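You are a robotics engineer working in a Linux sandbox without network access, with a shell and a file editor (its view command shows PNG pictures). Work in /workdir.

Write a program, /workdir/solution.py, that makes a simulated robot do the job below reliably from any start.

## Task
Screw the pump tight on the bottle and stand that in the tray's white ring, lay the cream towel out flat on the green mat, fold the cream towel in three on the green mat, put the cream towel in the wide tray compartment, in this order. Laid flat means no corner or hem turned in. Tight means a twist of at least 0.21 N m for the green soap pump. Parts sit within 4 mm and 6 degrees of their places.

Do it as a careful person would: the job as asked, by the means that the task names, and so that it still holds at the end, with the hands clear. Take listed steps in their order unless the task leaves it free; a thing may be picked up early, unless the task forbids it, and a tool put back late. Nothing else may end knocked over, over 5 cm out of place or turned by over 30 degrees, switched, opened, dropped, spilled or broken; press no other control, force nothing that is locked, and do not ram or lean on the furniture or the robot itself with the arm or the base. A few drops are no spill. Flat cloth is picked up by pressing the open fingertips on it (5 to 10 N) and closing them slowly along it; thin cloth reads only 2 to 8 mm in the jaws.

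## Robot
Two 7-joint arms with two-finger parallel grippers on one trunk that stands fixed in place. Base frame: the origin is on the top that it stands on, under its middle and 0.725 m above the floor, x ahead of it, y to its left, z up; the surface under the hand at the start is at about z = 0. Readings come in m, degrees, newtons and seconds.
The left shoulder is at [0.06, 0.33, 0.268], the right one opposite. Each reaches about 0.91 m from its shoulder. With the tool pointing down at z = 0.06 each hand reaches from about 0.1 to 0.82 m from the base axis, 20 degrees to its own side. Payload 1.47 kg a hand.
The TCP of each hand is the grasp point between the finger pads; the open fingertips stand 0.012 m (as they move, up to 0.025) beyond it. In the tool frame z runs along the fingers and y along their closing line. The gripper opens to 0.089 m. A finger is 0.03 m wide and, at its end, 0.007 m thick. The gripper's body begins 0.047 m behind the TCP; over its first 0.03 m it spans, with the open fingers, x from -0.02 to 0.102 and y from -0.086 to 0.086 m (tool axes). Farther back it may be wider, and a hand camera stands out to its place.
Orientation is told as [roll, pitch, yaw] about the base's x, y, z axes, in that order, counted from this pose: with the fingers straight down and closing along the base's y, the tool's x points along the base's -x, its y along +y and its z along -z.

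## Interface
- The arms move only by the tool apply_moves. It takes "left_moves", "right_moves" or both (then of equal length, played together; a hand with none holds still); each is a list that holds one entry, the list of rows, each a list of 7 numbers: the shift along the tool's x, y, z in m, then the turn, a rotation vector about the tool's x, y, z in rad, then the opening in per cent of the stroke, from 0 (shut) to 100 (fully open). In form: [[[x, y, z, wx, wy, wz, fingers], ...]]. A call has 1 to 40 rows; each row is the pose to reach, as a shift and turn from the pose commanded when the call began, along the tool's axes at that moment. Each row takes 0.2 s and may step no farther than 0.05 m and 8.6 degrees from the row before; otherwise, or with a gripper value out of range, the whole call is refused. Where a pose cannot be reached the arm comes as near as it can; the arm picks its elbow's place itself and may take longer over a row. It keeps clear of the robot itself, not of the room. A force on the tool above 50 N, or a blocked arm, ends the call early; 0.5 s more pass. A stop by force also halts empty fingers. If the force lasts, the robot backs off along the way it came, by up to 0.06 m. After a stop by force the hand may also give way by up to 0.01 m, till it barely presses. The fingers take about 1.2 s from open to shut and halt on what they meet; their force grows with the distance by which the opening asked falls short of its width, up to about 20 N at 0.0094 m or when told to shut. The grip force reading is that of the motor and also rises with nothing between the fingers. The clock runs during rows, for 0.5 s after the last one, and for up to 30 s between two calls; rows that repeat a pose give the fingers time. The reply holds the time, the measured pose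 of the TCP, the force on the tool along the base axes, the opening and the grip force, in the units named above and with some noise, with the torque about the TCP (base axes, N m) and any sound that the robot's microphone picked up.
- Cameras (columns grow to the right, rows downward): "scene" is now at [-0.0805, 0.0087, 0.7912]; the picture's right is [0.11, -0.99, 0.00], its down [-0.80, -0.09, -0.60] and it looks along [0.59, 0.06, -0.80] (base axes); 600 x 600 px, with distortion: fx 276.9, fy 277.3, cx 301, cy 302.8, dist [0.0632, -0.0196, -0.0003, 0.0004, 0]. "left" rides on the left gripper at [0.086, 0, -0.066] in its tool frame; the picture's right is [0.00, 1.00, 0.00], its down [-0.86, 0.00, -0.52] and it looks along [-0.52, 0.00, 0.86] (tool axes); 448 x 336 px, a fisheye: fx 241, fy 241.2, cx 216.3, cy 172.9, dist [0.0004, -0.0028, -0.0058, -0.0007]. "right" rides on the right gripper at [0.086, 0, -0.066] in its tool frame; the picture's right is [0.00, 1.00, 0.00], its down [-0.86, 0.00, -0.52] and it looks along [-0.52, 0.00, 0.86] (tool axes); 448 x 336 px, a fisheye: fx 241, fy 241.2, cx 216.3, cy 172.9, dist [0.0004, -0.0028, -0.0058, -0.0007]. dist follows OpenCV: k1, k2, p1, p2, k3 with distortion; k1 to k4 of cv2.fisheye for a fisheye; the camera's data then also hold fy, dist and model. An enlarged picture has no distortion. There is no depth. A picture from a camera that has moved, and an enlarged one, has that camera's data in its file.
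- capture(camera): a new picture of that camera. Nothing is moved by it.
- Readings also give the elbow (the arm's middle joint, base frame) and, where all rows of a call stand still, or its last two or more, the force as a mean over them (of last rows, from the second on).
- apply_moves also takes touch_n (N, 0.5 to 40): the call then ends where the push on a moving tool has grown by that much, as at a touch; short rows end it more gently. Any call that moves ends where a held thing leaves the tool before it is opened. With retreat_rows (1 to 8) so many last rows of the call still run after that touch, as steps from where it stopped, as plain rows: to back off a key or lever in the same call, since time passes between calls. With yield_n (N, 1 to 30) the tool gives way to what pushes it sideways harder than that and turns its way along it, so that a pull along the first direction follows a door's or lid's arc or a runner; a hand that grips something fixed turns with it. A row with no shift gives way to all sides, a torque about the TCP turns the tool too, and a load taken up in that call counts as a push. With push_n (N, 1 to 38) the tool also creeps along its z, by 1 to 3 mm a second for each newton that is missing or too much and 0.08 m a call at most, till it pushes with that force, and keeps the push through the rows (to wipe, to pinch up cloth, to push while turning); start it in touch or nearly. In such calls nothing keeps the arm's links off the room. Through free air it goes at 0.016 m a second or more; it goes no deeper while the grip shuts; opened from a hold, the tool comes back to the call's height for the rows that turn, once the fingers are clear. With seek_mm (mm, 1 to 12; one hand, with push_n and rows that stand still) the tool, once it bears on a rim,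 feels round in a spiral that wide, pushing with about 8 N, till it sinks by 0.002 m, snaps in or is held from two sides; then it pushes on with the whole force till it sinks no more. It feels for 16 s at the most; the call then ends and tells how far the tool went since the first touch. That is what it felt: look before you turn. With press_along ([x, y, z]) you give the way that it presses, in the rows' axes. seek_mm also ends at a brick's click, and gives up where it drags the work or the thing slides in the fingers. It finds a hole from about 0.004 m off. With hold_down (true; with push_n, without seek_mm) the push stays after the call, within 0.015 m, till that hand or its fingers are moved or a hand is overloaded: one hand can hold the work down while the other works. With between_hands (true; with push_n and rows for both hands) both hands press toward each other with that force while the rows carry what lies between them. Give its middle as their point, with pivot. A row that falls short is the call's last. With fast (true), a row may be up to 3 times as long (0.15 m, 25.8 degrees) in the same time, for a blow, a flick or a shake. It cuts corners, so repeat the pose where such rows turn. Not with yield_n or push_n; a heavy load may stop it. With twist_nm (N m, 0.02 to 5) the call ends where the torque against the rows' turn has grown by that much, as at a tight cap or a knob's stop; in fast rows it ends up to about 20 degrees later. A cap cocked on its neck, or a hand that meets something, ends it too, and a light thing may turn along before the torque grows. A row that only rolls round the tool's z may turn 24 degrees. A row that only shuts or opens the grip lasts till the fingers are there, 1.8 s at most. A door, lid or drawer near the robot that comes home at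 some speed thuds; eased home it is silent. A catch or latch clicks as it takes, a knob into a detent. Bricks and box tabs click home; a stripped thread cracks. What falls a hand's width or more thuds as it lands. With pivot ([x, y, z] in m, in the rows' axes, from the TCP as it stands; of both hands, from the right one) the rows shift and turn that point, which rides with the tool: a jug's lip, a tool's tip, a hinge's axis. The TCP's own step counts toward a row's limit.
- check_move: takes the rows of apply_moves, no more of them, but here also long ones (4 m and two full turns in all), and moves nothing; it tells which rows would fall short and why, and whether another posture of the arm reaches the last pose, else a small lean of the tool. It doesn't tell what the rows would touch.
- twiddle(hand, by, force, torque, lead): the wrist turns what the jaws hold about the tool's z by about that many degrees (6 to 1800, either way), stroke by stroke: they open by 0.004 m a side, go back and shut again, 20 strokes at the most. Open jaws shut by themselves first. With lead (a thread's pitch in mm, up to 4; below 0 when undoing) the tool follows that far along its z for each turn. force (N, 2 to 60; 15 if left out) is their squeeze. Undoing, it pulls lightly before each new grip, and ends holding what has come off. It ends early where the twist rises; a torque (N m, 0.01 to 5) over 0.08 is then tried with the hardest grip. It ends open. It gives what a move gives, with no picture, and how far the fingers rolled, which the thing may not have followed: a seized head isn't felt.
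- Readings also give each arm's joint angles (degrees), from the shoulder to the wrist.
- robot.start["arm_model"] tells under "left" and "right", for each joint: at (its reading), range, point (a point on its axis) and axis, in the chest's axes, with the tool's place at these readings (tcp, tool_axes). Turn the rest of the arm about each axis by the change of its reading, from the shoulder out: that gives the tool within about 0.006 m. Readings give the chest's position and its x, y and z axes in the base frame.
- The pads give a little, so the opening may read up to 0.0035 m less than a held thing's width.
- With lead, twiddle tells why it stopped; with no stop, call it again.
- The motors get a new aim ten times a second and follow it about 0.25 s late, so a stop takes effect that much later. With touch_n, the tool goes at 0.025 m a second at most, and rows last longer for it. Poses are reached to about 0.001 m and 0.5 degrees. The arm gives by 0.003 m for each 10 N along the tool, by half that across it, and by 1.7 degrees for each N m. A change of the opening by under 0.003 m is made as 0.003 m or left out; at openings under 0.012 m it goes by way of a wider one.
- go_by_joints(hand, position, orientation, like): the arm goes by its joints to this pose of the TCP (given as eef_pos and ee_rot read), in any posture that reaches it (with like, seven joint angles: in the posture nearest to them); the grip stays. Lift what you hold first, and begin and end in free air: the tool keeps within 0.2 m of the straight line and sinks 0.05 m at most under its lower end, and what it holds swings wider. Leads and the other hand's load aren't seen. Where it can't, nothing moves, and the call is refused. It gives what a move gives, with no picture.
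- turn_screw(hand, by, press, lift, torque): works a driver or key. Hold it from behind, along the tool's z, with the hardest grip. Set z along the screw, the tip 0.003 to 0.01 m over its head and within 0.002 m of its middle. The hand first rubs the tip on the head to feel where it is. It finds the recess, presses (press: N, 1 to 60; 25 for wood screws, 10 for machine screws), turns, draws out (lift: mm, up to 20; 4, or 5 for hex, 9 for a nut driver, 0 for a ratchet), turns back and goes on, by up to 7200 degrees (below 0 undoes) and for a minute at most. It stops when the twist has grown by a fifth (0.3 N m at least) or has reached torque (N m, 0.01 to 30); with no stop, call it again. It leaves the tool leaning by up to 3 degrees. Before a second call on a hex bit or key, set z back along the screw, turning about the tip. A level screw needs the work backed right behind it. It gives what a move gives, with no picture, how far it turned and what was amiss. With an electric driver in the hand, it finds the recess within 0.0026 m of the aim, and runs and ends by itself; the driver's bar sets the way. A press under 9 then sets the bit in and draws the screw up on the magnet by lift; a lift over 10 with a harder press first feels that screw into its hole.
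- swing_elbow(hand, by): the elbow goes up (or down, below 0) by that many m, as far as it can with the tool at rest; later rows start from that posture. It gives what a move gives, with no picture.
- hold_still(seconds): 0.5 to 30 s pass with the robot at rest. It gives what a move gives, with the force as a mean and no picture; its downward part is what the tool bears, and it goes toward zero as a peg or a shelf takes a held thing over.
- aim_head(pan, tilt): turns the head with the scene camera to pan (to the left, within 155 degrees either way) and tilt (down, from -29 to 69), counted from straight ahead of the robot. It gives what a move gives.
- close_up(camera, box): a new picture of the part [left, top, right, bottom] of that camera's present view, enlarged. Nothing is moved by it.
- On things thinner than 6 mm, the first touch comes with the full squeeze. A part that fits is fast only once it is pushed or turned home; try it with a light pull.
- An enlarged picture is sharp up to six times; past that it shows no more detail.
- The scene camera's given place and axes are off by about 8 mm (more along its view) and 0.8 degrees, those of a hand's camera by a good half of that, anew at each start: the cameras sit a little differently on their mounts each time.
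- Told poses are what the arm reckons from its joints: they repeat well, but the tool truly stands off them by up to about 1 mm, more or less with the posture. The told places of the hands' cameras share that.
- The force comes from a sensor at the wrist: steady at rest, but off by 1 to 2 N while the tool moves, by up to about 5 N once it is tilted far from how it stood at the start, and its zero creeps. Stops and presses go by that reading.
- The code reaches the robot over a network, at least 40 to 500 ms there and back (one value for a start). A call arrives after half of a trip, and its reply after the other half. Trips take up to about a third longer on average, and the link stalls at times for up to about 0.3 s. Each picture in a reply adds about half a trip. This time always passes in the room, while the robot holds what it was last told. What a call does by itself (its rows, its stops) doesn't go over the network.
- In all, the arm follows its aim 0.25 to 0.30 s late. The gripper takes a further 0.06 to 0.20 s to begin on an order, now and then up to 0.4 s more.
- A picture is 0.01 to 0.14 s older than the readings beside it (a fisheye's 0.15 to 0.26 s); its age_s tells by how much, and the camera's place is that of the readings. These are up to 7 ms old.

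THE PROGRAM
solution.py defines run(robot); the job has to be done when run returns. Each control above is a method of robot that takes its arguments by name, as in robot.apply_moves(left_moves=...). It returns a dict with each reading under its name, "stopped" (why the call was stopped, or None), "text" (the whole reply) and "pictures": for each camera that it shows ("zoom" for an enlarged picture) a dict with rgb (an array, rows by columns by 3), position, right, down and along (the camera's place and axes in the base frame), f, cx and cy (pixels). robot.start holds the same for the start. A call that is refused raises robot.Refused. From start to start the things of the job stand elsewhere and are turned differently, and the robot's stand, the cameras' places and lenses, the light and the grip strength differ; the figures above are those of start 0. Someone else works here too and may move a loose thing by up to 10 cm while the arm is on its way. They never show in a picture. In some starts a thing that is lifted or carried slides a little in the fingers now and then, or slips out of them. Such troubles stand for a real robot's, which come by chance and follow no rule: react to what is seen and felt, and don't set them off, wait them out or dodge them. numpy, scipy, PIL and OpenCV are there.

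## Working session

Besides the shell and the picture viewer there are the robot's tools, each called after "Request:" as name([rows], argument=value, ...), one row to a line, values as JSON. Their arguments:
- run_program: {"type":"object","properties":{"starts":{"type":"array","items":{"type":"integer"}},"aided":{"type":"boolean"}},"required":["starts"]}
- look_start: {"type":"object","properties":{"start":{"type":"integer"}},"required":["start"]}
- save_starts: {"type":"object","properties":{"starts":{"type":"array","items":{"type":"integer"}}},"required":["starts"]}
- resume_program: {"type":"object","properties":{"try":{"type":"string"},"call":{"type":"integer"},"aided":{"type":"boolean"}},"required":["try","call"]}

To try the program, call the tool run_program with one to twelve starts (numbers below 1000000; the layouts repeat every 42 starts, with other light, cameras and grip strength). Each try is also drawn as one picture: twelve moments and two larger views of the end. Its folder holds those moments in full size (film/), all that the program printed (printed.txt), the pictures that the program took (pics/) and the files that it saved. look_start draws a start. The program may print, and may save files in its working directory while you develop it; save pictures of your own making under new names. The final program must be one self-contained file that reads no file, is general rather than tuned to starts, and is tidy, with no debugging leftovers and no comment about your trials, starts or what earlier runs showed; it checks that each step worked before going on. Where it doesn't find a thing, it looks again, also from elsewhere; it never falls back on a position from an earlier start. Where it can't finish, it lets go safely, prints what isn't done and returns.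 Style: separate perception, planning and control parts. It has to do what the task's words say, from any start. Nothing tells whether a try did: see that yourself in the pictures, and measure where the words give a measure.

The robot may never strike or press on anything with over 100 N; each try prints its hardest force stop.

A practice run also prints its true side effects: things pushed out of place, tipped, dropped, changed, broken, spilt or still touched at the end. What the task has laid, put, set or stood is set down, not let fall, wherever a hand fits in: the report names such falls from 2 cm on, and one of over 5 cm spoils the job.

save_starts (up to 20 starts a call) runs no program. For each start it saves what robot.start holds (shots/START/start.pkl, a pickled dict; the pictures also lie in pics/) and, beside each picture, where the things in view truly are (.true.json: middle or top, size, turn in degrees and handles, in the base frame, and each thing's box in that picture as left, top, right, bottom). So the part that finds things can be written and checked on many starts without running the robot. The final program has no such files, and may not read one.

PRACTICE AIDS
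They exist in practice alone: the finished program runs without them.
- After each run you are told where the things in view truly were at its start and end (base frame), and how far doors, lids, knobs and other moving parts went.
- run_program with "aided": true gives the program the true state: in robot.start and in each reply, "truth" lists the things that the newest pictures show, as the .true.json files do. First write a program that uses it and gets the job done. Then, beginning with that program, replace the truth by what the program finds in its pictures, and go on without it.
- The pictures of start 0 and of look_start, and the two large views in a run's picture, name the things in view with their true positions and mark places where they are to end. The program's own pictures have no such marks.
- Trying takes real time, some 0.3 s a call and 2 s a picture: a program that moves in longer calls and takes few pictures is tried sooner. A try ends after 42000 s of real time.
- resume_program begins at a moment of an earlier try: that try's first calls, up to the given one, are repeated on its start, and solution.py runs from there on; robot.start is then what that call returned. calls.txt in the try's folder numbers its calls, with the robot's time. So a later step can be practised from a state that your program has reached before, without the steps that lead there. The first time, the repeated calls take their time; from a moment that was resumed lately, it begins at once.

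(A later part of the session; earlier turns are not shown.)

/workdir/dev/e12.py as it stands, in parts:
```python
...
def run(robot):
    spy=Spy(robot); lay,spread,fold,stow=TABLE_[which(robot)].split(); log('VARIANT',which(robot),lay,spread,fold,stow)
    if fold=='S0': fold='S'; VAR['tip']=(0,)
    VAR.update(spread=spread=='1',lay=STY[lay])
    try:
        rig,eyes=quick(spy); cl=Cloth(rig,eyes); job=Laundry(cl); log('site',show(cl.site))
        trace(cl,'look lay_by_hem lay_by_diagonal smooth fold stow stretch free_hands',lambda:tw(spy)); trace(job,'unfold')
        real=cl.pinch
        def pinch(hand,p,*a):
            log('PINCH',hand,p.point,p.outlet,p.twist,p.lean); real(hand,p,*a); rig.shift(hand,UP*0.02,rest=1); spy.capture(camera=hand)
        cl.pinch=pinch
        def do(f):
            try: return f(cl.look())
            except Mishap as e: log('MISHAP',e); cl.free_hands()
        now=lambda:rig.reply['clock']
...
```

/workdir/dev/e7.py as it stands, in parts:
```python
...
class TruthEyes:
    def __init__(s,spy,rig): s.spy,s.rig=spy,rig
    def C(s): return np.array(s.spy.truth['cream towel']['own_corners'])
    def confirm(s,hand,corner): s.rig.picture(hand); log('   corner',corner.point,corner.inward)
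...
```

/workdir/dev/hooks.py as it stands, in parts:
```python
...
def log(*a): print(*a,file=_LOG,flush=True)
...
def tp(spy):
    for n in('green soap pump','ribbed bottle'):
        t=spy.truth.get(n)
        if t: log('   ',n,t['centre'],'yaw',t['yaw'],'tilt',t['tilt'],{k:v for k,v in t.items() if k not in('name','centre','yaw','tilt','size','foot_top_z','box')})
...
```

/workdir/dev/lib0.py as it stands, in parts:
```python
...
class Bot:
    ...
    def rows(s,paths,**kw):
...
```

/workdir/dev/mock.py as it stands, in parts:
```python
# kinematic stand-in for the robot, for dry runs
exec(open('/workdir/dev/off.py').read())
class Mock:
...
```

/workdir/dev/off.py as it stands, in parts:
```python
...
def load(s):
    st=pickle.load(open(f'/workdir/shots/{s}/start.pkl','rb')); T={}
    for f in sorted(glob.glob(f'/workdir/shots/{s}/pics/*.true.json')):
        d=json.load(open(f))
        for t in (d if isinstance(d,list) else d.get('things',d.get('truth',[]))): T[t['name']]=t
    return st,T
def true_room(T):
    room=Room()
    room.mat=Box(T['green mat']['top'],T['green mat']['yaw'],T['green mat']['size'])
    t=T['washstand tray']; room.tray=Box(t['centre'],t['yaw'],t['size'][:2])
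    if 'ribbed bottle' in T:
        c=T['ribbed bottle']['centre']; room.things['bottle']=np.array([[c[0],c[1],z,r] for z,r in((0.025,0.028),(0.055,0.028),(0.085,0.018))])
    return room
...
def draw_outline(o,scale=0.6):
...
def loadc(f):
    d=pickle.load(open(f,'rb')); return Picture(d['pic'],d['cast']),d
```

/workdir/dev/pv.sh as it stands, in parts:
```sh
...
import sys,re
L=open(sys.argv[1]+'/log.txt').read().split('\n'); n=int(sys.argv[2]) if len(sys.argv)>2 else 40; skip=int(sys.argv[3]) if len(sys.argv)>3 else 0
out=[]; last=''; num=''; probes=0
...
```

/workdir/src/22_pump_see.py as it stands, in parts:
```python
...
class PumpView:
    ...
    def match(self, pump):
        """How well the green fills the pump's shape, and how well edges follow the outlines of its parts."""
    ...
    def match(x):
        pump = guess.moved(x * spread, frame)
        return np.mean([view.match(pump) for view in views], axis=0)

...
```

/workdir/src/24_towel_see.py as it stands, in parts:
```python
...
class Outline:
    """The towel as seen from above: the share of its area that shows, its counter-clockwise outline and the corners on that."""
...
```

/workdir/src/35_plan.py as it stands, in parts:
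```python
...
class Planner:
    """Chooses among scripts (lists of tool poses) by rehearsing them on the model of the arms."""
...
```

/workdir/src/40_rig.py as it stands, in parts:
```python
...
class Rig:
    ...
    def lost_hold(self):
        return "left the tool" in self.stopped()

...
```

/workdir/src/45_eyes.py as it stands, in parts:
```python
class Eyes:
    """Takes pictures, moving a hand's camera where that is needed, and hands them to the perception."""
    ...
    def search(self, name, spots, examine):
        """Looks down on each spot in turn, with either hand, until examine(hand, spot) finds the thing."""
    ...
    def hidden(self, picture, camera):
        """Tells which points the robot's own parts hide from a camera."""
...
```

```bash
cd /workdir; cat > dev/tv.py <<'E'
# compact view of a towel log: tv.py run_dir...
import sys,re
for d in sys.argv[1:]:
    print('=====',d); L=open(d+'/log.txt').read().split('\n'); num=t=''
    for i,l in enumerate(L):
        m=re.match(r'#(\d+)',l)
        if m:
            num=m[1]; mm=re.search(r' t=([\d.]+)',l); t=mm[1] if mm else t
        if l.startswith('LEAVE look'):
            tr=L[i+1].split(']] ')[-1] if 'towel' in L[i+1] else ''
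            print(f'{num} t={t} look share',l[24:28],'true',tr)
        elif l.startswith(('VARIANT','RAISE','MISHAP','Traceback','trying')): print(num,l[:140])
        elif l.startswith('ENTER') and l.split()[1] in('lay_by_hem','lay_by_diagonal','unfold','smooth','fold','stow'): print('   ',re.sub(r'Outline.*','',l[6:150]).replace('Corner',''))
        elif l.startswith('LEAVE') and l.endswith('False'): print('      no')
        elif l.startswith('LEAVE stretch'): print('      span',l[14:])
        elif 'REFUSED' in l or ('>>' in l and ('reach' in l or 'left the' in l)): print(num,l.strip()[:200])
E
cat > dev/tp.py <<'E'
# tp.py out size run_dir... : top views of all scene pictures
exec(open('/workdir/dev/off.py').read())
out,size=sys.argv[1],int(sys.argv[2]); rows=[]
for d in sys.argv[3:]:
    ims=[]
    for f in sorted(glob.glob(d+'/c*.pkl')):
        p,D=loadc(f)
        if D['camera']!='scene' or 'cream towel' not in D['truth'] or 'washstand tray' not in D['truth']: continue
        if ims and D['truth']['cream towel']['own_corners']==last: continue
        last=D['truth']['cream towel']['own_corners']
        room=true_room(D['truth']); st,_=load(0)
        class E: pass
        e=E(); e.rig=E(); e.rig.joints=lambda:D['joints']; e.planner=Planner(st,room)
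        o=Outline(p,room.mat.centre,0.36,Eyes.hidden(e,p,'scene')); im=draw_outline(o); n=len(im)
        for k,c in enumerate(last):
            x,y=((np.array(c)[:2]-o.view.origin[:2])/o.view.cell)[::-1]; cv2.circle(im,(int(n-x),int(n-y)),4,(255,0,255),-1)
        im=cv2.resize(im[30:-30,30:-30],(size,size),interpolation=cv2.INTER_AREA)
        cv2.putText(im,f"{d.split('start')[1]}:{f[-7:-4]} {o.share:.2f}/{D['truth']['cream towel']['lies_open']}",(3,14),0,0.5,(0,255,255),1); ims.append(im)
    rows+=ims
cols=max(1,1900//size)
rows+= [np.zeros_like(rows[0])]*(-len(rows)%cols)
cv2.imwrite(out,np.vstack([np.hstack(rows[i:i+cols]) for i in range(0,len(rows),cols)]))
E
python3 dev/tv.py runs/020_start{0,2,12,29}; python3 dev/tp.py v/a.png 316 runs/020_start{0,2,12}
```

```text
===== runs/020_start0
 VARIANT 0 S 0 S a5
7 t=11.3 look share 0.34 true 0.32 0.058
    lay_by_diagonal (([0.2837 0.3223],in=-50,ang=88,f=0.8))
24 >> ['stopped in row 5 (left hand): the held thing left the tool; the commanded pose is now the measured one']
25 RAISE lay_by_diagonal Mishap('the fingers closed on nothing')
25 MISHAP the fingers closed on nothing
31 t=82.9 look share 0.22 true 0.2 0.097
    lay_by_diagonal (([0.2021 0.0663],in=-36,ang=94,f=0.7))
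      span 0.4097
62 t=158.0 look share 0.58 true 0.59 0.036
    unfold (
      no
    lay_by_diagonal (([ 0.2069 -0.0525],in=62,ang=93,f=0.6))
      span 0.4102
92 t=232.6 look share 0.48 true 0.5 0.038
    unfold (
    lay_by_hem (([0.392  0.0519],in=162,ang=92,f=0.5),([0.2412 0.3628],in=-72,ang=60,f=3.0),.)
      span 0.3065
110 >> ["left hand out of reach, approached as far as the arm can: row 8 (row 8: the arm would meet the robot's body; short by 0.012 m and 0.0 degrees)"]
110 RAISE lay_by_hem Mishap('the towel was lost or a pose was out of reach')
110 RAISE unfold Mishap('the towel was lost or a pose was out of reach')
110 MISHAP the towel was lost or a pose was out of reach
111 >> ["left hand out of reach, approached as far as the arm can: row 4 (row 4: the arm would meet the robot's body; short by 0.022 m and 0.0 degrees)"]
117 t=289.5 look share 0.39 true 0.42 0.061
===== runs/020_start2
 VARIANT 2 S 1 Lo sc
7 t=10.8 look share 0.35 true 0.32 0.056
    unfold (
      no
    lay_by_diagonal (([ 0.4649 -0.0269],in=128,ang=85,f=0.6))
      span 0.4099
39 t=99.8 look share 0.47 true 0.44 0.047
    unfold (
    lay_by_hem (([ 0.3729 -0.1509],in=60,ang=60,f=3.0),([0.5404 0.2148],in=221,ang=98,f=1.0),.)
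      span 0.3823
68 t=172.3 look share 0.85 true 0.78 0.027
    lay_by_hem (([ 0.5892 -0.1538],in=117,ang=52,f=2.5),([0.596  0.2513],in=215,ang=88,f=0.9),.)
      span 0.4017
98 t=239.3 look share 0.91 true 0.81 0.03
    smooth ((([0.5659 0.2518 0.    ],[0.0404 0.0061 0.    ],-139.2,0.015),([0.5614 0.152  0.    ],[ 0.0352 -0.0026  0.    ],-4.167,0.06),([0.5605 0.
114 t=267.7 look share 0.92 true 0.83 0.028
    smooth ((([0.6038 0.2561 0.    ],[ 0.0405 -0.0058  0.    ],-144.2,0.015),([0.5896 0.1489 0.    ],[ 0.0354 -0.0058  0.    ],-9.238,0.06),([0.5845
130 t=297.5 look share 0.92 true 0.83 0.028
    fold (Box([0.5122 0.0838],78.7,[0.4111 0.2209]),1,0.13,.)
      no
131 t=297.5 look share 0.92 true 0.83 0.028
    fold (Box([0.5122 0.0839],78.7,[0.4112 0.2209]),-1,0.2056,.)
      no
132 t=297.5 look share 0.92 true 0.83 0.028
    stow (Box([0.5123 0.0838],78.7,[0.4111 0.221 ]),(0.012,90,0.07))
149 t=346.0 look share 0.52 true 0.44 0.046
===== runs/020_start12
 VARIANT 12 T 0 T a8
8 t=10.5 look share 0.33 true 0.3 0.059
    lay_by_diagonal (([ 0.447  -0.0995],in=105,ang=83,f=0.6))
      span 0.41
36 t=77.2 look share 0.51 true 0.48 0.044
    unfold (
    lay_by_hem (([ 0.2696 -0.1869],in=71,ang=68,f=1.3),([0.4538 0.0875],in=174,ang=121,f=1.5),.)
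52 >> ['stopped in row 11 (right hand): the held thing left the tool; the commanded pose is now the measured one']
52 RAISE lay_by_hem Mishap('stopped in row 11 (right hand): the held thing left the tool; the commanded pose is now the measured one')
52 RAISE unfold Mishap('stopped in row 11 (right hand): the held thing left the tool; the commanded pose is now the measured one')
52 MISHAP stopped in row 11 (right hand): the held thing left the tool; the commanded pose is now the measured one
58 t=126.2 look share 0.23 true 0.22 0.072
    lay_by_diagonal (([0.4063 0.07  ],in=110,ang=95,f=0.5))
      span 0.4108
87 t=201.5 look share 0.53 true 0.49 0.037
    unfold (
    lay_by_hem (([ 0.4332 -0.1126],in=145,ang=99,f=0.7),([0.2749 0.2679],in=-69,ang=60,f=3.0),.)
94 RAISE lay_by_hem Mishap('the fingers closed on nothing')
94 RAISE unfold Mishap('the fingers closed on nothing')
94 MISHAP the fingers closed on nothing
99 t=232.5 look share 0.54 true 0.5 0.03
    unfold (
    lay_by_hem (([ 0.4334 -0.1126],in=145,ang=98,f=0.7),([0.2788 0.2724],in=-83,ang=60,f=3.0),.)
      span 0.4097
125 t=311.0 look share 0.45 true 0.4 0.036
===== runs/020_start29
 VARIANT 29 Li 1 Pi sc
5 t=7.9 look share 0.35 true 0.32 0.059
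    unfold (
      no
    lay_by_diagonal (([ 0.545  -0.2846],in=120,ang=87,f=0.5))
22 t=52.9 look share 0.41 true 0.37 0.066
    unfold (
      no
    lay_by_diagonal (([ 0.4526 -0.0691],in=-67,ang=88,f=0.4))
      span 0.4107
54 t=135.5 look share 0.62 true 0.59 0.034
    unfold (
    lay_by_hem (([ 0.3875 -0.3571],in=86,ang=60,f=3.0),([0.5823 0.0027],in=200,ang=88,f=0.6),.)
      span 0.3299
86 t=208.4 look share 0.73 true 0.68 0.043
    lay_by_hem (([0.3001 0.0549],in=-41,ang=65,f=1.2),([ 0.3303 -0.3364],in=62,ang=42,f=3.6),.)
      span 0.3716
115 t=272.8 look share 1.03 true 0.96 0.021
    smooth (())
      no
116 t=272.8 look share 1.03 true 0.96 0.021
    fold (Box([ 0.4198 -0.1355],82.3,[0.4111 0.2513]),1,0.13,.)
139 t=325.3 look share 0.64 true 0.59 0.024
    fold (Box([ 0.4064 -0.216 ],82.6,[0.2428 0.2608]),-1,0.1214,.)
162 t=372.5 look share 0.29 true 0.26 0.038
    stow (Box([ 0.4152 -0.1431],168.5,[0.2717 0.1046]),(0.012,90,0.07))
178 t=411.7 look share 0.38 true 0.34 0.034
```

View /workdir/v/a.png

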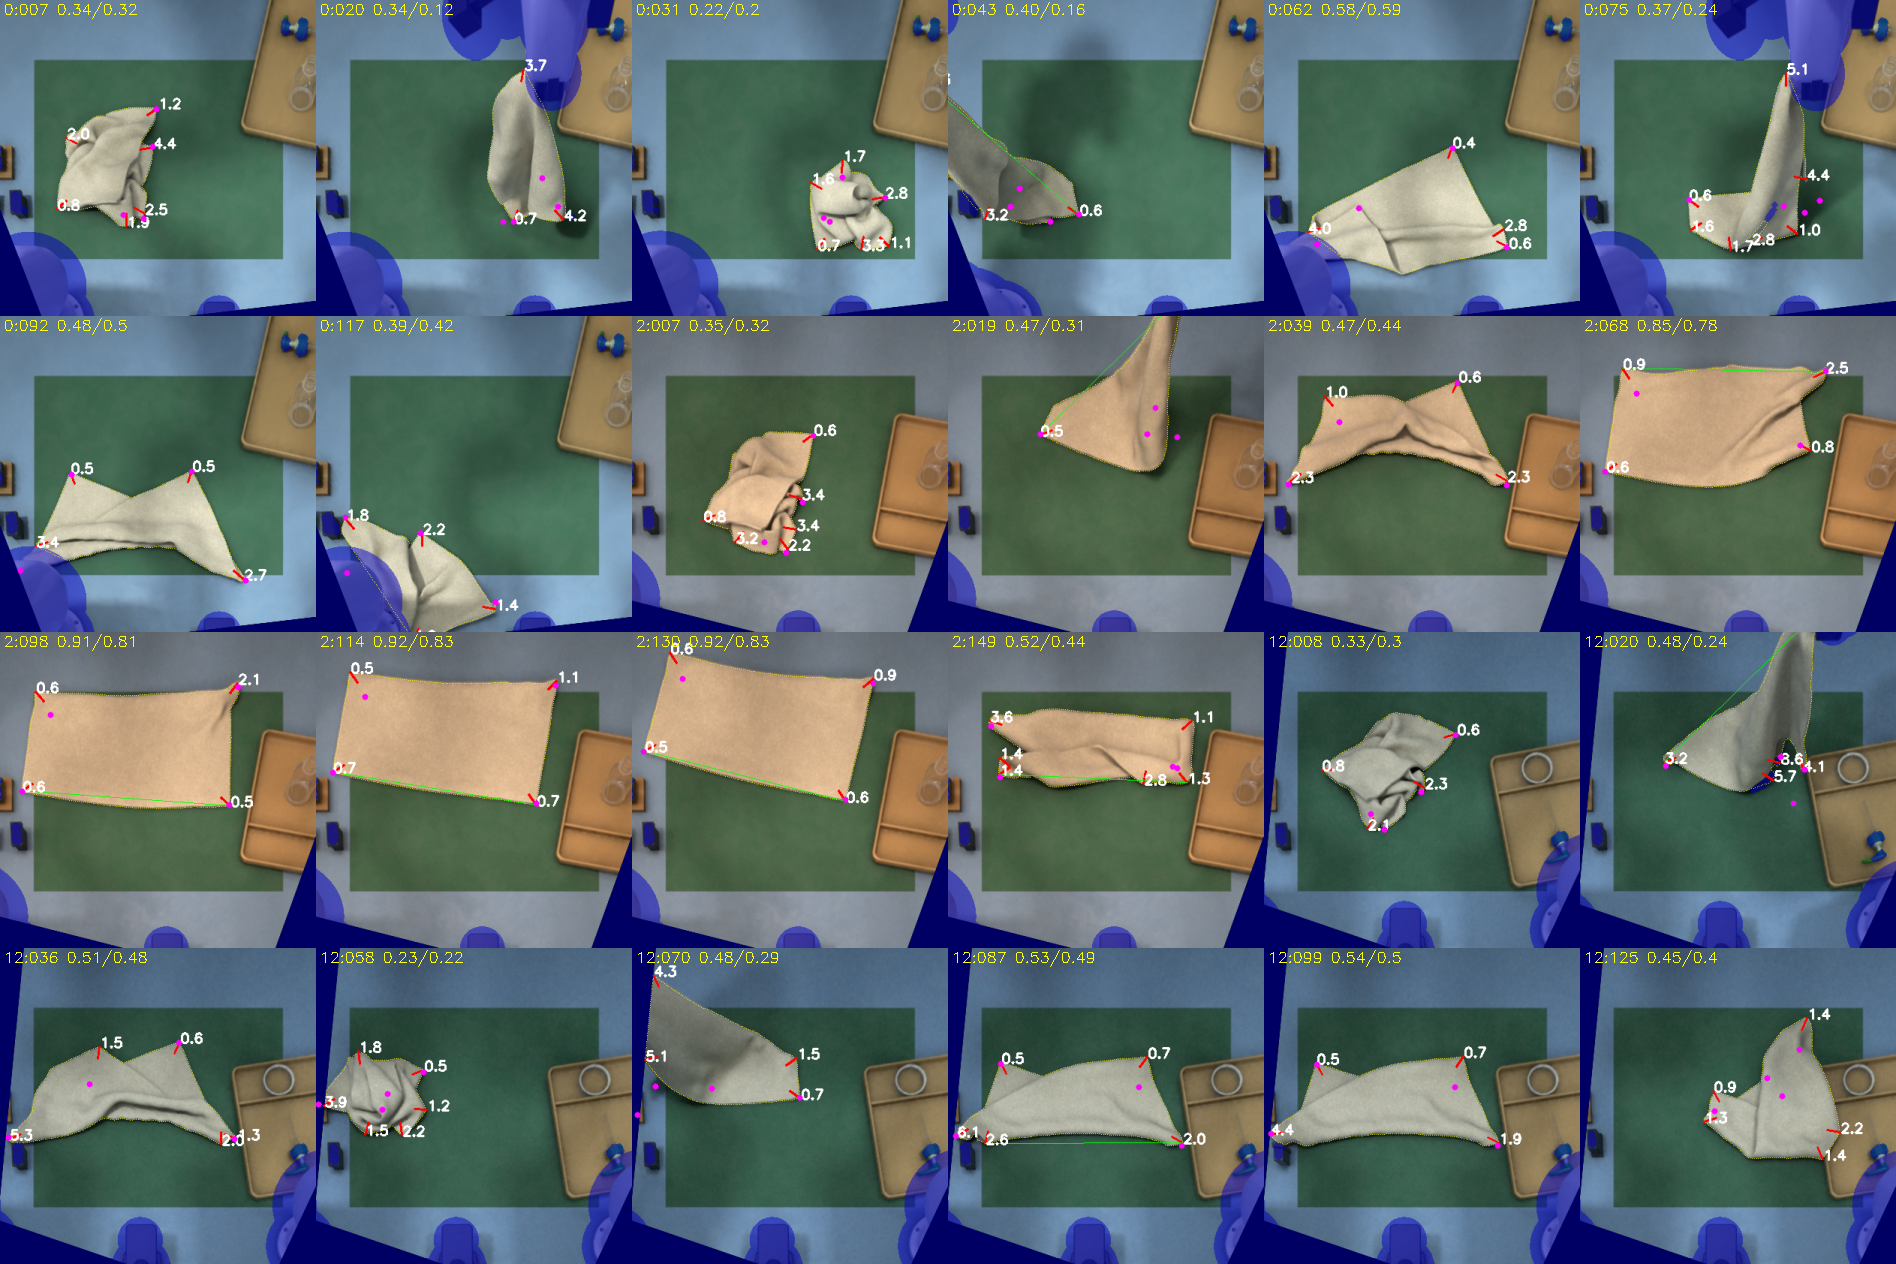

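```bash
cd /workdir; for s in 0 2 12 29 16 28 1 3 17 11 13; do echo -n "$s: "; grep -o " t=[0-9.]*/[0-9]*" runs/020_start$s/log.txt | awk 'NR==3||NR%25==0{printf "%s",$0} END{print $0}'; done; ls -la --time-style=full-iso runs/020_start*/log.txt | awk '{print $7,$9}' | cut -c1-8,19-; grep -h "^#" runs/020_start29/log.txt | sed -n '30,75p' | sed -E 's/ p=.*//' | cut -c1-120 | awk '{printf "%s | ",$0} NR%3==0{print ""}'
```

```text
0:  t=8.4/28 t=80.8/726 t=148.7/1481 t=214.6/2030 t=270.3/2479 t=289.5/2677
2:  t=8.3/25 t=77.8/643 t=145.1/1176 t=204.2/1607 t=252.4/1997 t=315.5/2296 t=346.0/2489
12:  t=7.3/27 t=63.5/563 t=117.7/1024 t=188.4/1686 t=268.8/2150 t=311.0/2489
29:  t=7.9/22 t=94.2/754 t=155.7/1284 t=205.2/1830 t=259.7/2298 t=319.0/2752 t=372.5/3202 t=411.7/3779
16:  t=8.8/24 t=74.5/702 t=130.9/1175 t=193.8/1714 t=247.5/2114 t=265.1/2269
28:  t=15.6/58 t=68.9/730 t=126.7/983 t=189.7/1748 t=257.7/2347 t=273.0/2425
1:  t=7.8/24 t=75.5/291 t=151.0/571 t=226.8/845 t=247.5/920
3:  t=8.4/27 t=66.2/667 t=118.5/1093 t=177.0/1612 t=229.0/1897 t=275.1/2232 t=330.2/2564 t=387.1/3128
17:  t=9.6/28 t=72.6/715 t=147.0/1457 t=202.8/1860 t=259.9/2502 t=261.6/2516
11:  t=8.2/26 t=70.4/628 t=138.8/1222 t=201.4/1767 t=253.4/2152 t=302.7/2535 t=358.2/3057 t=407.0/3589
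13:  t=9.0/28 t=64.7/577 t=125.9/1055 t=181.2/1500 t=242.2/2058 t=299.2/2390 t=332.5/2684
01:42:18 runs/020_start0/log.txt
01:13:36 runs/020_start1/log.txt
01:58:02 runs/020_start11/log.txt
01:39:14 runs/020_start12/log.txt
01:42:58 runs/020_start13/log.txt
01:35:31 runs/020_start16/log.txt
01:39:38 runs/020_start17/log.txt
01:39:44 runs/020_start2/log.txt
01:38:42 runs/020_start28/log.txt
02:00:40 runs/020_start29/log.txt
01:49:52 runs/020_start3/log.txt
00:58:08 runs/020_start36/log.txt
#30 apply  t=75.0/568 r | #31 capture {'camera': 'right'} | #32 apply  t=82.7/641 r | 
#33 apply  t=87.0/680 r | #34 close_up {'camera': 'scene', 'box': [160, 211, 377, 427]} | #35 go_by  t=92.8/739 l | 
#36 go_by  t=94.2/754 l | #37 apply  t=95.5/767 l | #38 apply {'touch_n': 3} t=98.5/798 l | 
#39 apply {'push_n': 8,'press_along': [-0.42419942274539013,0.0015805149121865814,0.9055674197513347]} t=103.3/852 l | #40 apply  t=104.2/863 l | #41 apply  t=105.3/876 l | 
#42 capture {'camera': 'left'} | #43 apply  t=109.9/927 l | #43 apply  t=109.9/927 r | 
#44 apply {'touch_n': 3} t=113.3/962 l | #44 apply {'touch_n': 3} t=113.3/962 r | #45 apply  t=116.5/996 l | 
#45 apply  t=116.5/996 r | #46 apply  t=121.0/1047 l | #46 apply  t=121.0/1047 r | 
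#47 apply {'touch_n': 2} t=122.2/1066 l | #48 apply {'push_n': 4,'press_along': [-0.0017453283658983088,-0.008726522207103673,0.9999604000354533]} t=125.2/1106 l | #49 apply  t=126.6/1125 l | 
#50 apply {'touch_n': 2} t=127.7/1138 r | #51 apply {'push_n': 4,'press_along': [1.734723475976807e-18,-0.02268733357278136,0.9997426093226983]} t=130.8/1166 r | #52 apply  t=132.4/1170 r | 
#53 go_by  t=135.5/1181 r | #54 close_up {'camera': 'scene', 'box': [160, 211, 377, 427]} | #55 go_by  t=144.5/1209 l | 
#56 go_by  t=146.7/1216 r | #57 close_up {'camera': 'scene', 'box': [160, 211, 377, 427]} | #58 apply  t=148.5/1223 l | 
#59 apply {'touch_n': 3} t=151.3/1236 l | #60 apply {'push_n': 8,'press_along': [0.0,0.0,0.9999999999999999]} t=155.7/1284 l | #61 apply  t=156.5/1296 l | 
#62 apply  t=157.6/1308 l | #63 capture {'camera': 'left'} | #64 apply  t=159.3/1326 r | 
#65 apply {'touch_n': 3} t=162.1/1354 r | #66 apply {'push_n': 8,'press_along': [0.001745328365898309,-0.006981249664896757,0.9999741076557991]} t=165.5/1403 r | #67 apply  t=166.4/1417 r | 
#68 apply  t=167.5/1430 r | #69 capture {'camera': 'right'} | #70 apply  t=171.8/1486 l | 
#70 apply  t=171.8/1486 r | 
```

```bash
cd /workdir; python3 dev/tv.py runs/020_start{16,28,1,3,17,11,13} | cut -c1-170 | grep -v "^ *unfold\|RAISE" | awk '!(c[$0]++>1 && /lay_by_diag|MISHAP/)' | head -150
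```

```text
===== runs/020_start16
 VARIANT 16 Lo 0 Lo a5
5 t=8.8 look share 0.35 true 0.32 0.062
      no
    lay_by_diagonal (([ 0.4356 -0.0322],in=125,ang=84,f=0.7))
      span 0.4092
33 t=83.7 look share 0.40 true 0.37 0.037
    lay_by_hem (([ 0.4271 -0.1568],in=125,ang=92,f=0.6),([0.3212 0.2554],in=-61,ang=60,f=3.0),.)
39 >> ['stopped in row 2 (left hand): the held thing left the tool; the commanded pose is now the measured one']
      span 0.3959
57 t=140.3 look share 0.46 true 0.4 0.035
      no
    lay_by_diagonal (([ 0.4276 -0.2226],in=78,ang=78,f=1.3))
      span 0.4103
85 t=209.6 look share 0.54 true 0.52 0.031
    lay_by_hem (([ 0.5219 -0.0775],in=162,ang=93,f=0.4),([0.2905 0.2445],in=-51,ang=60,f=3.0),.)
91 >> ['stopped in row 2 (left hand): the held thing left the tool; the commanded pose is now the measured one']
      span 0.3504
109 t=265.1 look share 0.98 true 0.9 0.024
===== runs/020_start28
 VARIANT 28 Pi 1 S0 sc
4 t=7.5 look share 0.34 true 0.31 0.058
    lay_by_diagonal (([ 0.4565 -0.0911],in=114,ang=86,f=0.5))
      span 0.411
37 t=84.5 look share 0.46 true 0.43 0.042
    lay_by_hem (([ 0.1524 -0.1705],in=80,ang=64,f=1.5),([0.2942 0.2132],in=225,ang=104,f=0.9),.)
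45 MISHAP the fingers closed on nothing
51 t=114.3 look share 0.46 true 0.43 0.042
      no
    lay_by_diagonal (([ 0.3296 -0.0535],in=162,ang=94,f=0.6))
      span 0.4092
83 t=196.1 look share 0.54 true 0.5 0.031
    lay_by_hem (([ 0.1311 -0.1691],in=52,ang=57,f=1.4),([0.3336 0.167 ],in=203,ang=111,f=1.2),.)
      span 0.3529
114 t=273.0 look share 1.00 true 0.93 0.027
===== runs/020_start1
 VARIANT 1 S 1 T sc
7 t=9.9 look share 0.34 true 0.31 0.052
    lay_by_diagonal (([ 0.0503 -0.1157],in=26,ang=91,f=0.5))
11 MISHAP the towel has moved
16 t=30.4 look share 0.34 true 0.31 0.052
    lay_by_diagonal (([ 0.0504 -0.1156],in=25,ang=91,f=0.5))
20 MISHAP the towel has moved
25 t=48.5 look share 0.34 true 0.31 0.052
    lay_by_diagonal (([ 0.0506 -0.1159],in=26,ang=91,f=0.5))
29 MISHAP the towel has moved
34 t=65.9 look share 0.34 true 0.31 0.052
    lay_by_diagonal (([ 0.0507 -0.1157],in=26,ang=92,f=0.5))
38 MISHAP the towel has moved
43 t=84.7 look share 0.34 true 0.31 0.052
    lay_by_diagonal (([ 0.0504 -0.1156],in=26,ang=91,f=0.5))
47 MISHAP the towel has moved
52 t=101.6 look share 0.34 true 0.31 0.052
    lay_by_diagonal (([ 0.0507 -0.1161],in=26,ang=91,f=0.5))
56 MISHAP the towel has moved
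61 t=121.1 look share 0.34 true 0.31 0.052
    lay_by_diagonal (([ 0.0508 -0.1156],in=26,ang=92,f=0.5))
65 MISHAP the towel has moved
70 t=139.5 look share 0.34 true 0.31 0.052
    lay_by_diagonal (([ 0.0502 -0.116 ],in=26,ang=90,f=0.5))
74 MISHAP the towel has moved
79 t=157.2 look share 0.34 true 0.31 0.052
    lay_by_diagonal (([ 0.0506 -0.1157],in=26,ang=91,f=0.5))
83 MISHAP the towel has moved
88 t=174.8 look share 0.34 true 0.31 0.052
    lay_by_diagonal (([ 0.0505 -0.1155],in=25,ang=91,f=0.5))
92 MISHAP the towel has moved
97 t=194.1 look share 0.34 true 0.31 0.052
    lay_by_diagonal (([ 0.0501 -0.1155],in=25,ang=90,f=0.5))
101 MISHAP the towel has moved
106 t=212.7 look share 0.34 true 0.31 0.052
    lay_by_diagonal (([ 0.0502 -0.1159],in=26,ang=90,f=0.5))
110 MISHAP the towel has moved
115 t=230.7 look share 0.34 true 0.31 0.052
    lay_by_diagonal (([ 0.0505 -0.1159],in=26,ang=91,f=0.5))
119 MISHAP the towel has moved
124 t=247.5 look share 0.34 true 0.31 0.052
===== runs/020_start3
 VARIANT 3 T 1 Lo a8
7 t=10.7 look share 0.34 true 0.32 0.054
    lay_by_diagonal (([0.2691 0.0042],in=211,ang=80,f=0.6))
      span 0.4091
42 t=89.5 look share 0.52 true 0.49 0.044
    lay_by_hem (([ 0.1307 -0.2336],in=79,ang=76,f=0.7),([0.2983 0.1221],in=214,ang=119,f=1.4),.)
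55 >> ['stopped in row 2 (right hand): the held thing left the tool; the commanded pose is now the measured one']
      span 0.3695
71 t=151.9 look share 0.85 true 0.78 0.041
    lay_by_hem (([ 0.3537 -0.2132],in=139,ang=42,f=2.6),([0.3548 0.1836],in=-139,ang=67,f=1.5),.)
78 MISHAP the fingers closed on nothing
83 t=183.7 look share 0.85 true 0.78 0.038
    lay_by_hem (([0.1348 0.2058],in=-51,ang=96,f=0.6),([ 0.1779 -0.1929],in=85,ang=92,f=0.5),.)
97 MISHAP the fingers closed on nothing
104 t=224.1 look share 0.88 true 0.82 0.028
    lay_by_hem (([0.1125 0.2222],in=-47,ang=93,f=0.6),([ 0.1509 -0.1823],in=59,ang=100,f=0.7),.)
118 >> ['stopped in row 1 (right hand): the held thing left the tool; the commanded pose is now the measured one']
118 MISHAP the fingers closed on nothing
125 t=265.5 look share 0.91 true 0.84 0.027
    smooth ((([0.2972 0.2175 0.    ],[0.0243 0.0161 0.    ],-132.1,0.015),([0.2996 0.1234 0.    ],[0.0256 0.0013 0.    ],2.937,0.06),([ 0.309  -0.04
142 t=291.2 look share 0.93 true 0.87 0.028
    fold (Box([0.233  0.0422],93.7,[0.4092 0.2255]),1,0.13,.)
144 #144 go_by_joints REFUSED it found no way there; nothing moved
147 #147 go_by_joints REFUSED it found no way there; nothing moved
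147 MISHAP the right arm finds no way
151 t=304.7 look share 0.93 true 0.87 0.028
    fold (Box([0.233  0.0423],93.7,[0.4093 0.2255]),-1,0.2046,.)
174 t=351.0 look share 0.55 true 0.5 0.038
    stow (Box([0.2308 0.1673],94.9,[0.2349 0.2333]),(0.02,0,0.08))
191 t=387.1 look share 0.35 true 0.32 0.056
===== runs/020_start17
 VARIANT 17 Lo 1 S a5
5 t=9.6 look share 0.35 true 0.33 0.055
      no
    lay_by_diagonal (([0.2882 0.0822],in=208,ang=87,f=0.5))
      span 0.4099
40 t=92.6 look share 0.64 true 0.59 0.037
      no
    lay_by_diagonal (([0.2803 0.0822],in=194,ang=94,f=0.4))
      span 0.4097
75 t=185.0 look share 0.56 true 0.51 0.027
    lay_by_hem (([ 0.1621 -0.1799],in=138,ang=113,f=1.2),([0.1009 0.2349],in=-94,ang=68,f=1.5),.)
      span 0.3675
107 t=261.6 look share 0.48 true 0.43 0.049
===== runs/020_start11
 VARIANT 11 Li 0 Li sc
7 t=10.5 look share 0.37 true 0.31 0.055
      no
    lay_by_diagonal (([ 0.4417 -0.0412],in=10,ang=85,f=0.6))
      span 0.4104
35 t=82.8 look share 0.46 true 0.43 0.042
      no
    lay_by_diagonal (([0.6328 0.1475],in=200,ang=90,f=0.4))
      span 0.4109
63 t=156.0 look share 0.61 true 0.58 0.028
    lay_by_hem (([ 0.642  -0.0976],in=158,ang=91,f=0.4),([0.442  0.2427],in=-58,ang=60,f=3.0),.)
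      span 0.3535
88 t=222.7 look share 0.91 true 0.83 0.031
    lay_by_hem (([0.4647 0.2269],in=-74,ang=101,f=0.7),([ 0.4152 -0.1795],in=51,ang=90,f=0.5),.)
      span 0.3462
112 t=276.9 look share 1.04 true 0.97 0.021
    fold (Box([0.5181 0.0167],89.2,[0.4081 0.2561]),1,0.13,.)
133 t=317.7 look share 0.67 true 0.61 0.03
    fold (Box([ 0.5205 -0.0396],91.5,[0.2538 0.2616]),-1,0.1269,.)
155 t=365.9 look share 0.36 true 0.32 0.034
    stow (Box([0.528 0.028],6.1,[0.2797 0.1294]),(0.012,90,0.07))
171 t=407.0 look share 0.37 true 0.32 0.037
===== runs/020_start13
 VARIANT 13 Po 0 Po a8
5 t=9.0 look share 0.37 true 0.32 0.056
      no
    lay_by_diagonal (([ 0.4414 -0.017 ],in=19,ang=84,f=0.6))
```

```bash
cd /workdir; python3 dev/tv.py runs/020_start13 | cut -c1-150 | grep -v "^ *unfold\|RAISE" | tail -22; python3 dev/tp.py v/a.png 316 runs/020_start{29,11,13}; python3 dev/tp.py v/b.png 316 runs/020_start{16,28,17}
```

```text
      no
    lay_by_diagonal (([ 0.4414 -0.017 ],in=19,ang=84,f=0.6))
21 >> ['stopped in row 2 (left hand): the held thing left the tool; the commanded pose is now the measured one']
      span 0.4102
33 t=73.3 look share 0.54 true 0.51 0.036
    lay_by_hem (([ 0.3844 -0.2045],in=65,ang=60,f=3.0),([0.6049 0.129 ],in=198,ang=94,f=0.5),.)
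45 >> ['stopped in row 2 (right hand): the held thing left the tool; the commanded pose is now the measured one']
      span 0.3729
57 t=134.6 look share 1.02 true 0.94 0.024
    lay_by_hem (([0.367  0.2174],in=-52,ang=94,f=0.6),([ 0.3722 -0.1985],in=54,ang=93,f=0.6),.)
      span 0.4049
81 t=195.2 look share 1.08 true 1.0 0.009
82 t=195.2 look share 1.08 true 1.0 0.009
83 t=195.2 look share 1.08 true 1.0 0.009
    fold (Box([0.4832 0.0251],91.6,[0.4158 0.2588]),1,0.13,.)
105 t=250.1 look share 0.66 true 0.59 0.026
    fold (Box([ 0.4853 -0.0471],87.5,[0.2494 0.2623]),-1,0.1247,.)
118 MISHAP the fingers closed on nothing
119 >> ['stopped in row 1 (right hand): the held thing left the tool; the commanded pose is now the measured one']
125 t=292.3 look share 0.65 true 0.59 0.025
    stow (Box([ 0.4788 -0.0544],175.3,[0.2613 0.2468]),(0.02,0,0.08))
141 t=332.5 look share 0.39 true 0.35 0.039
```

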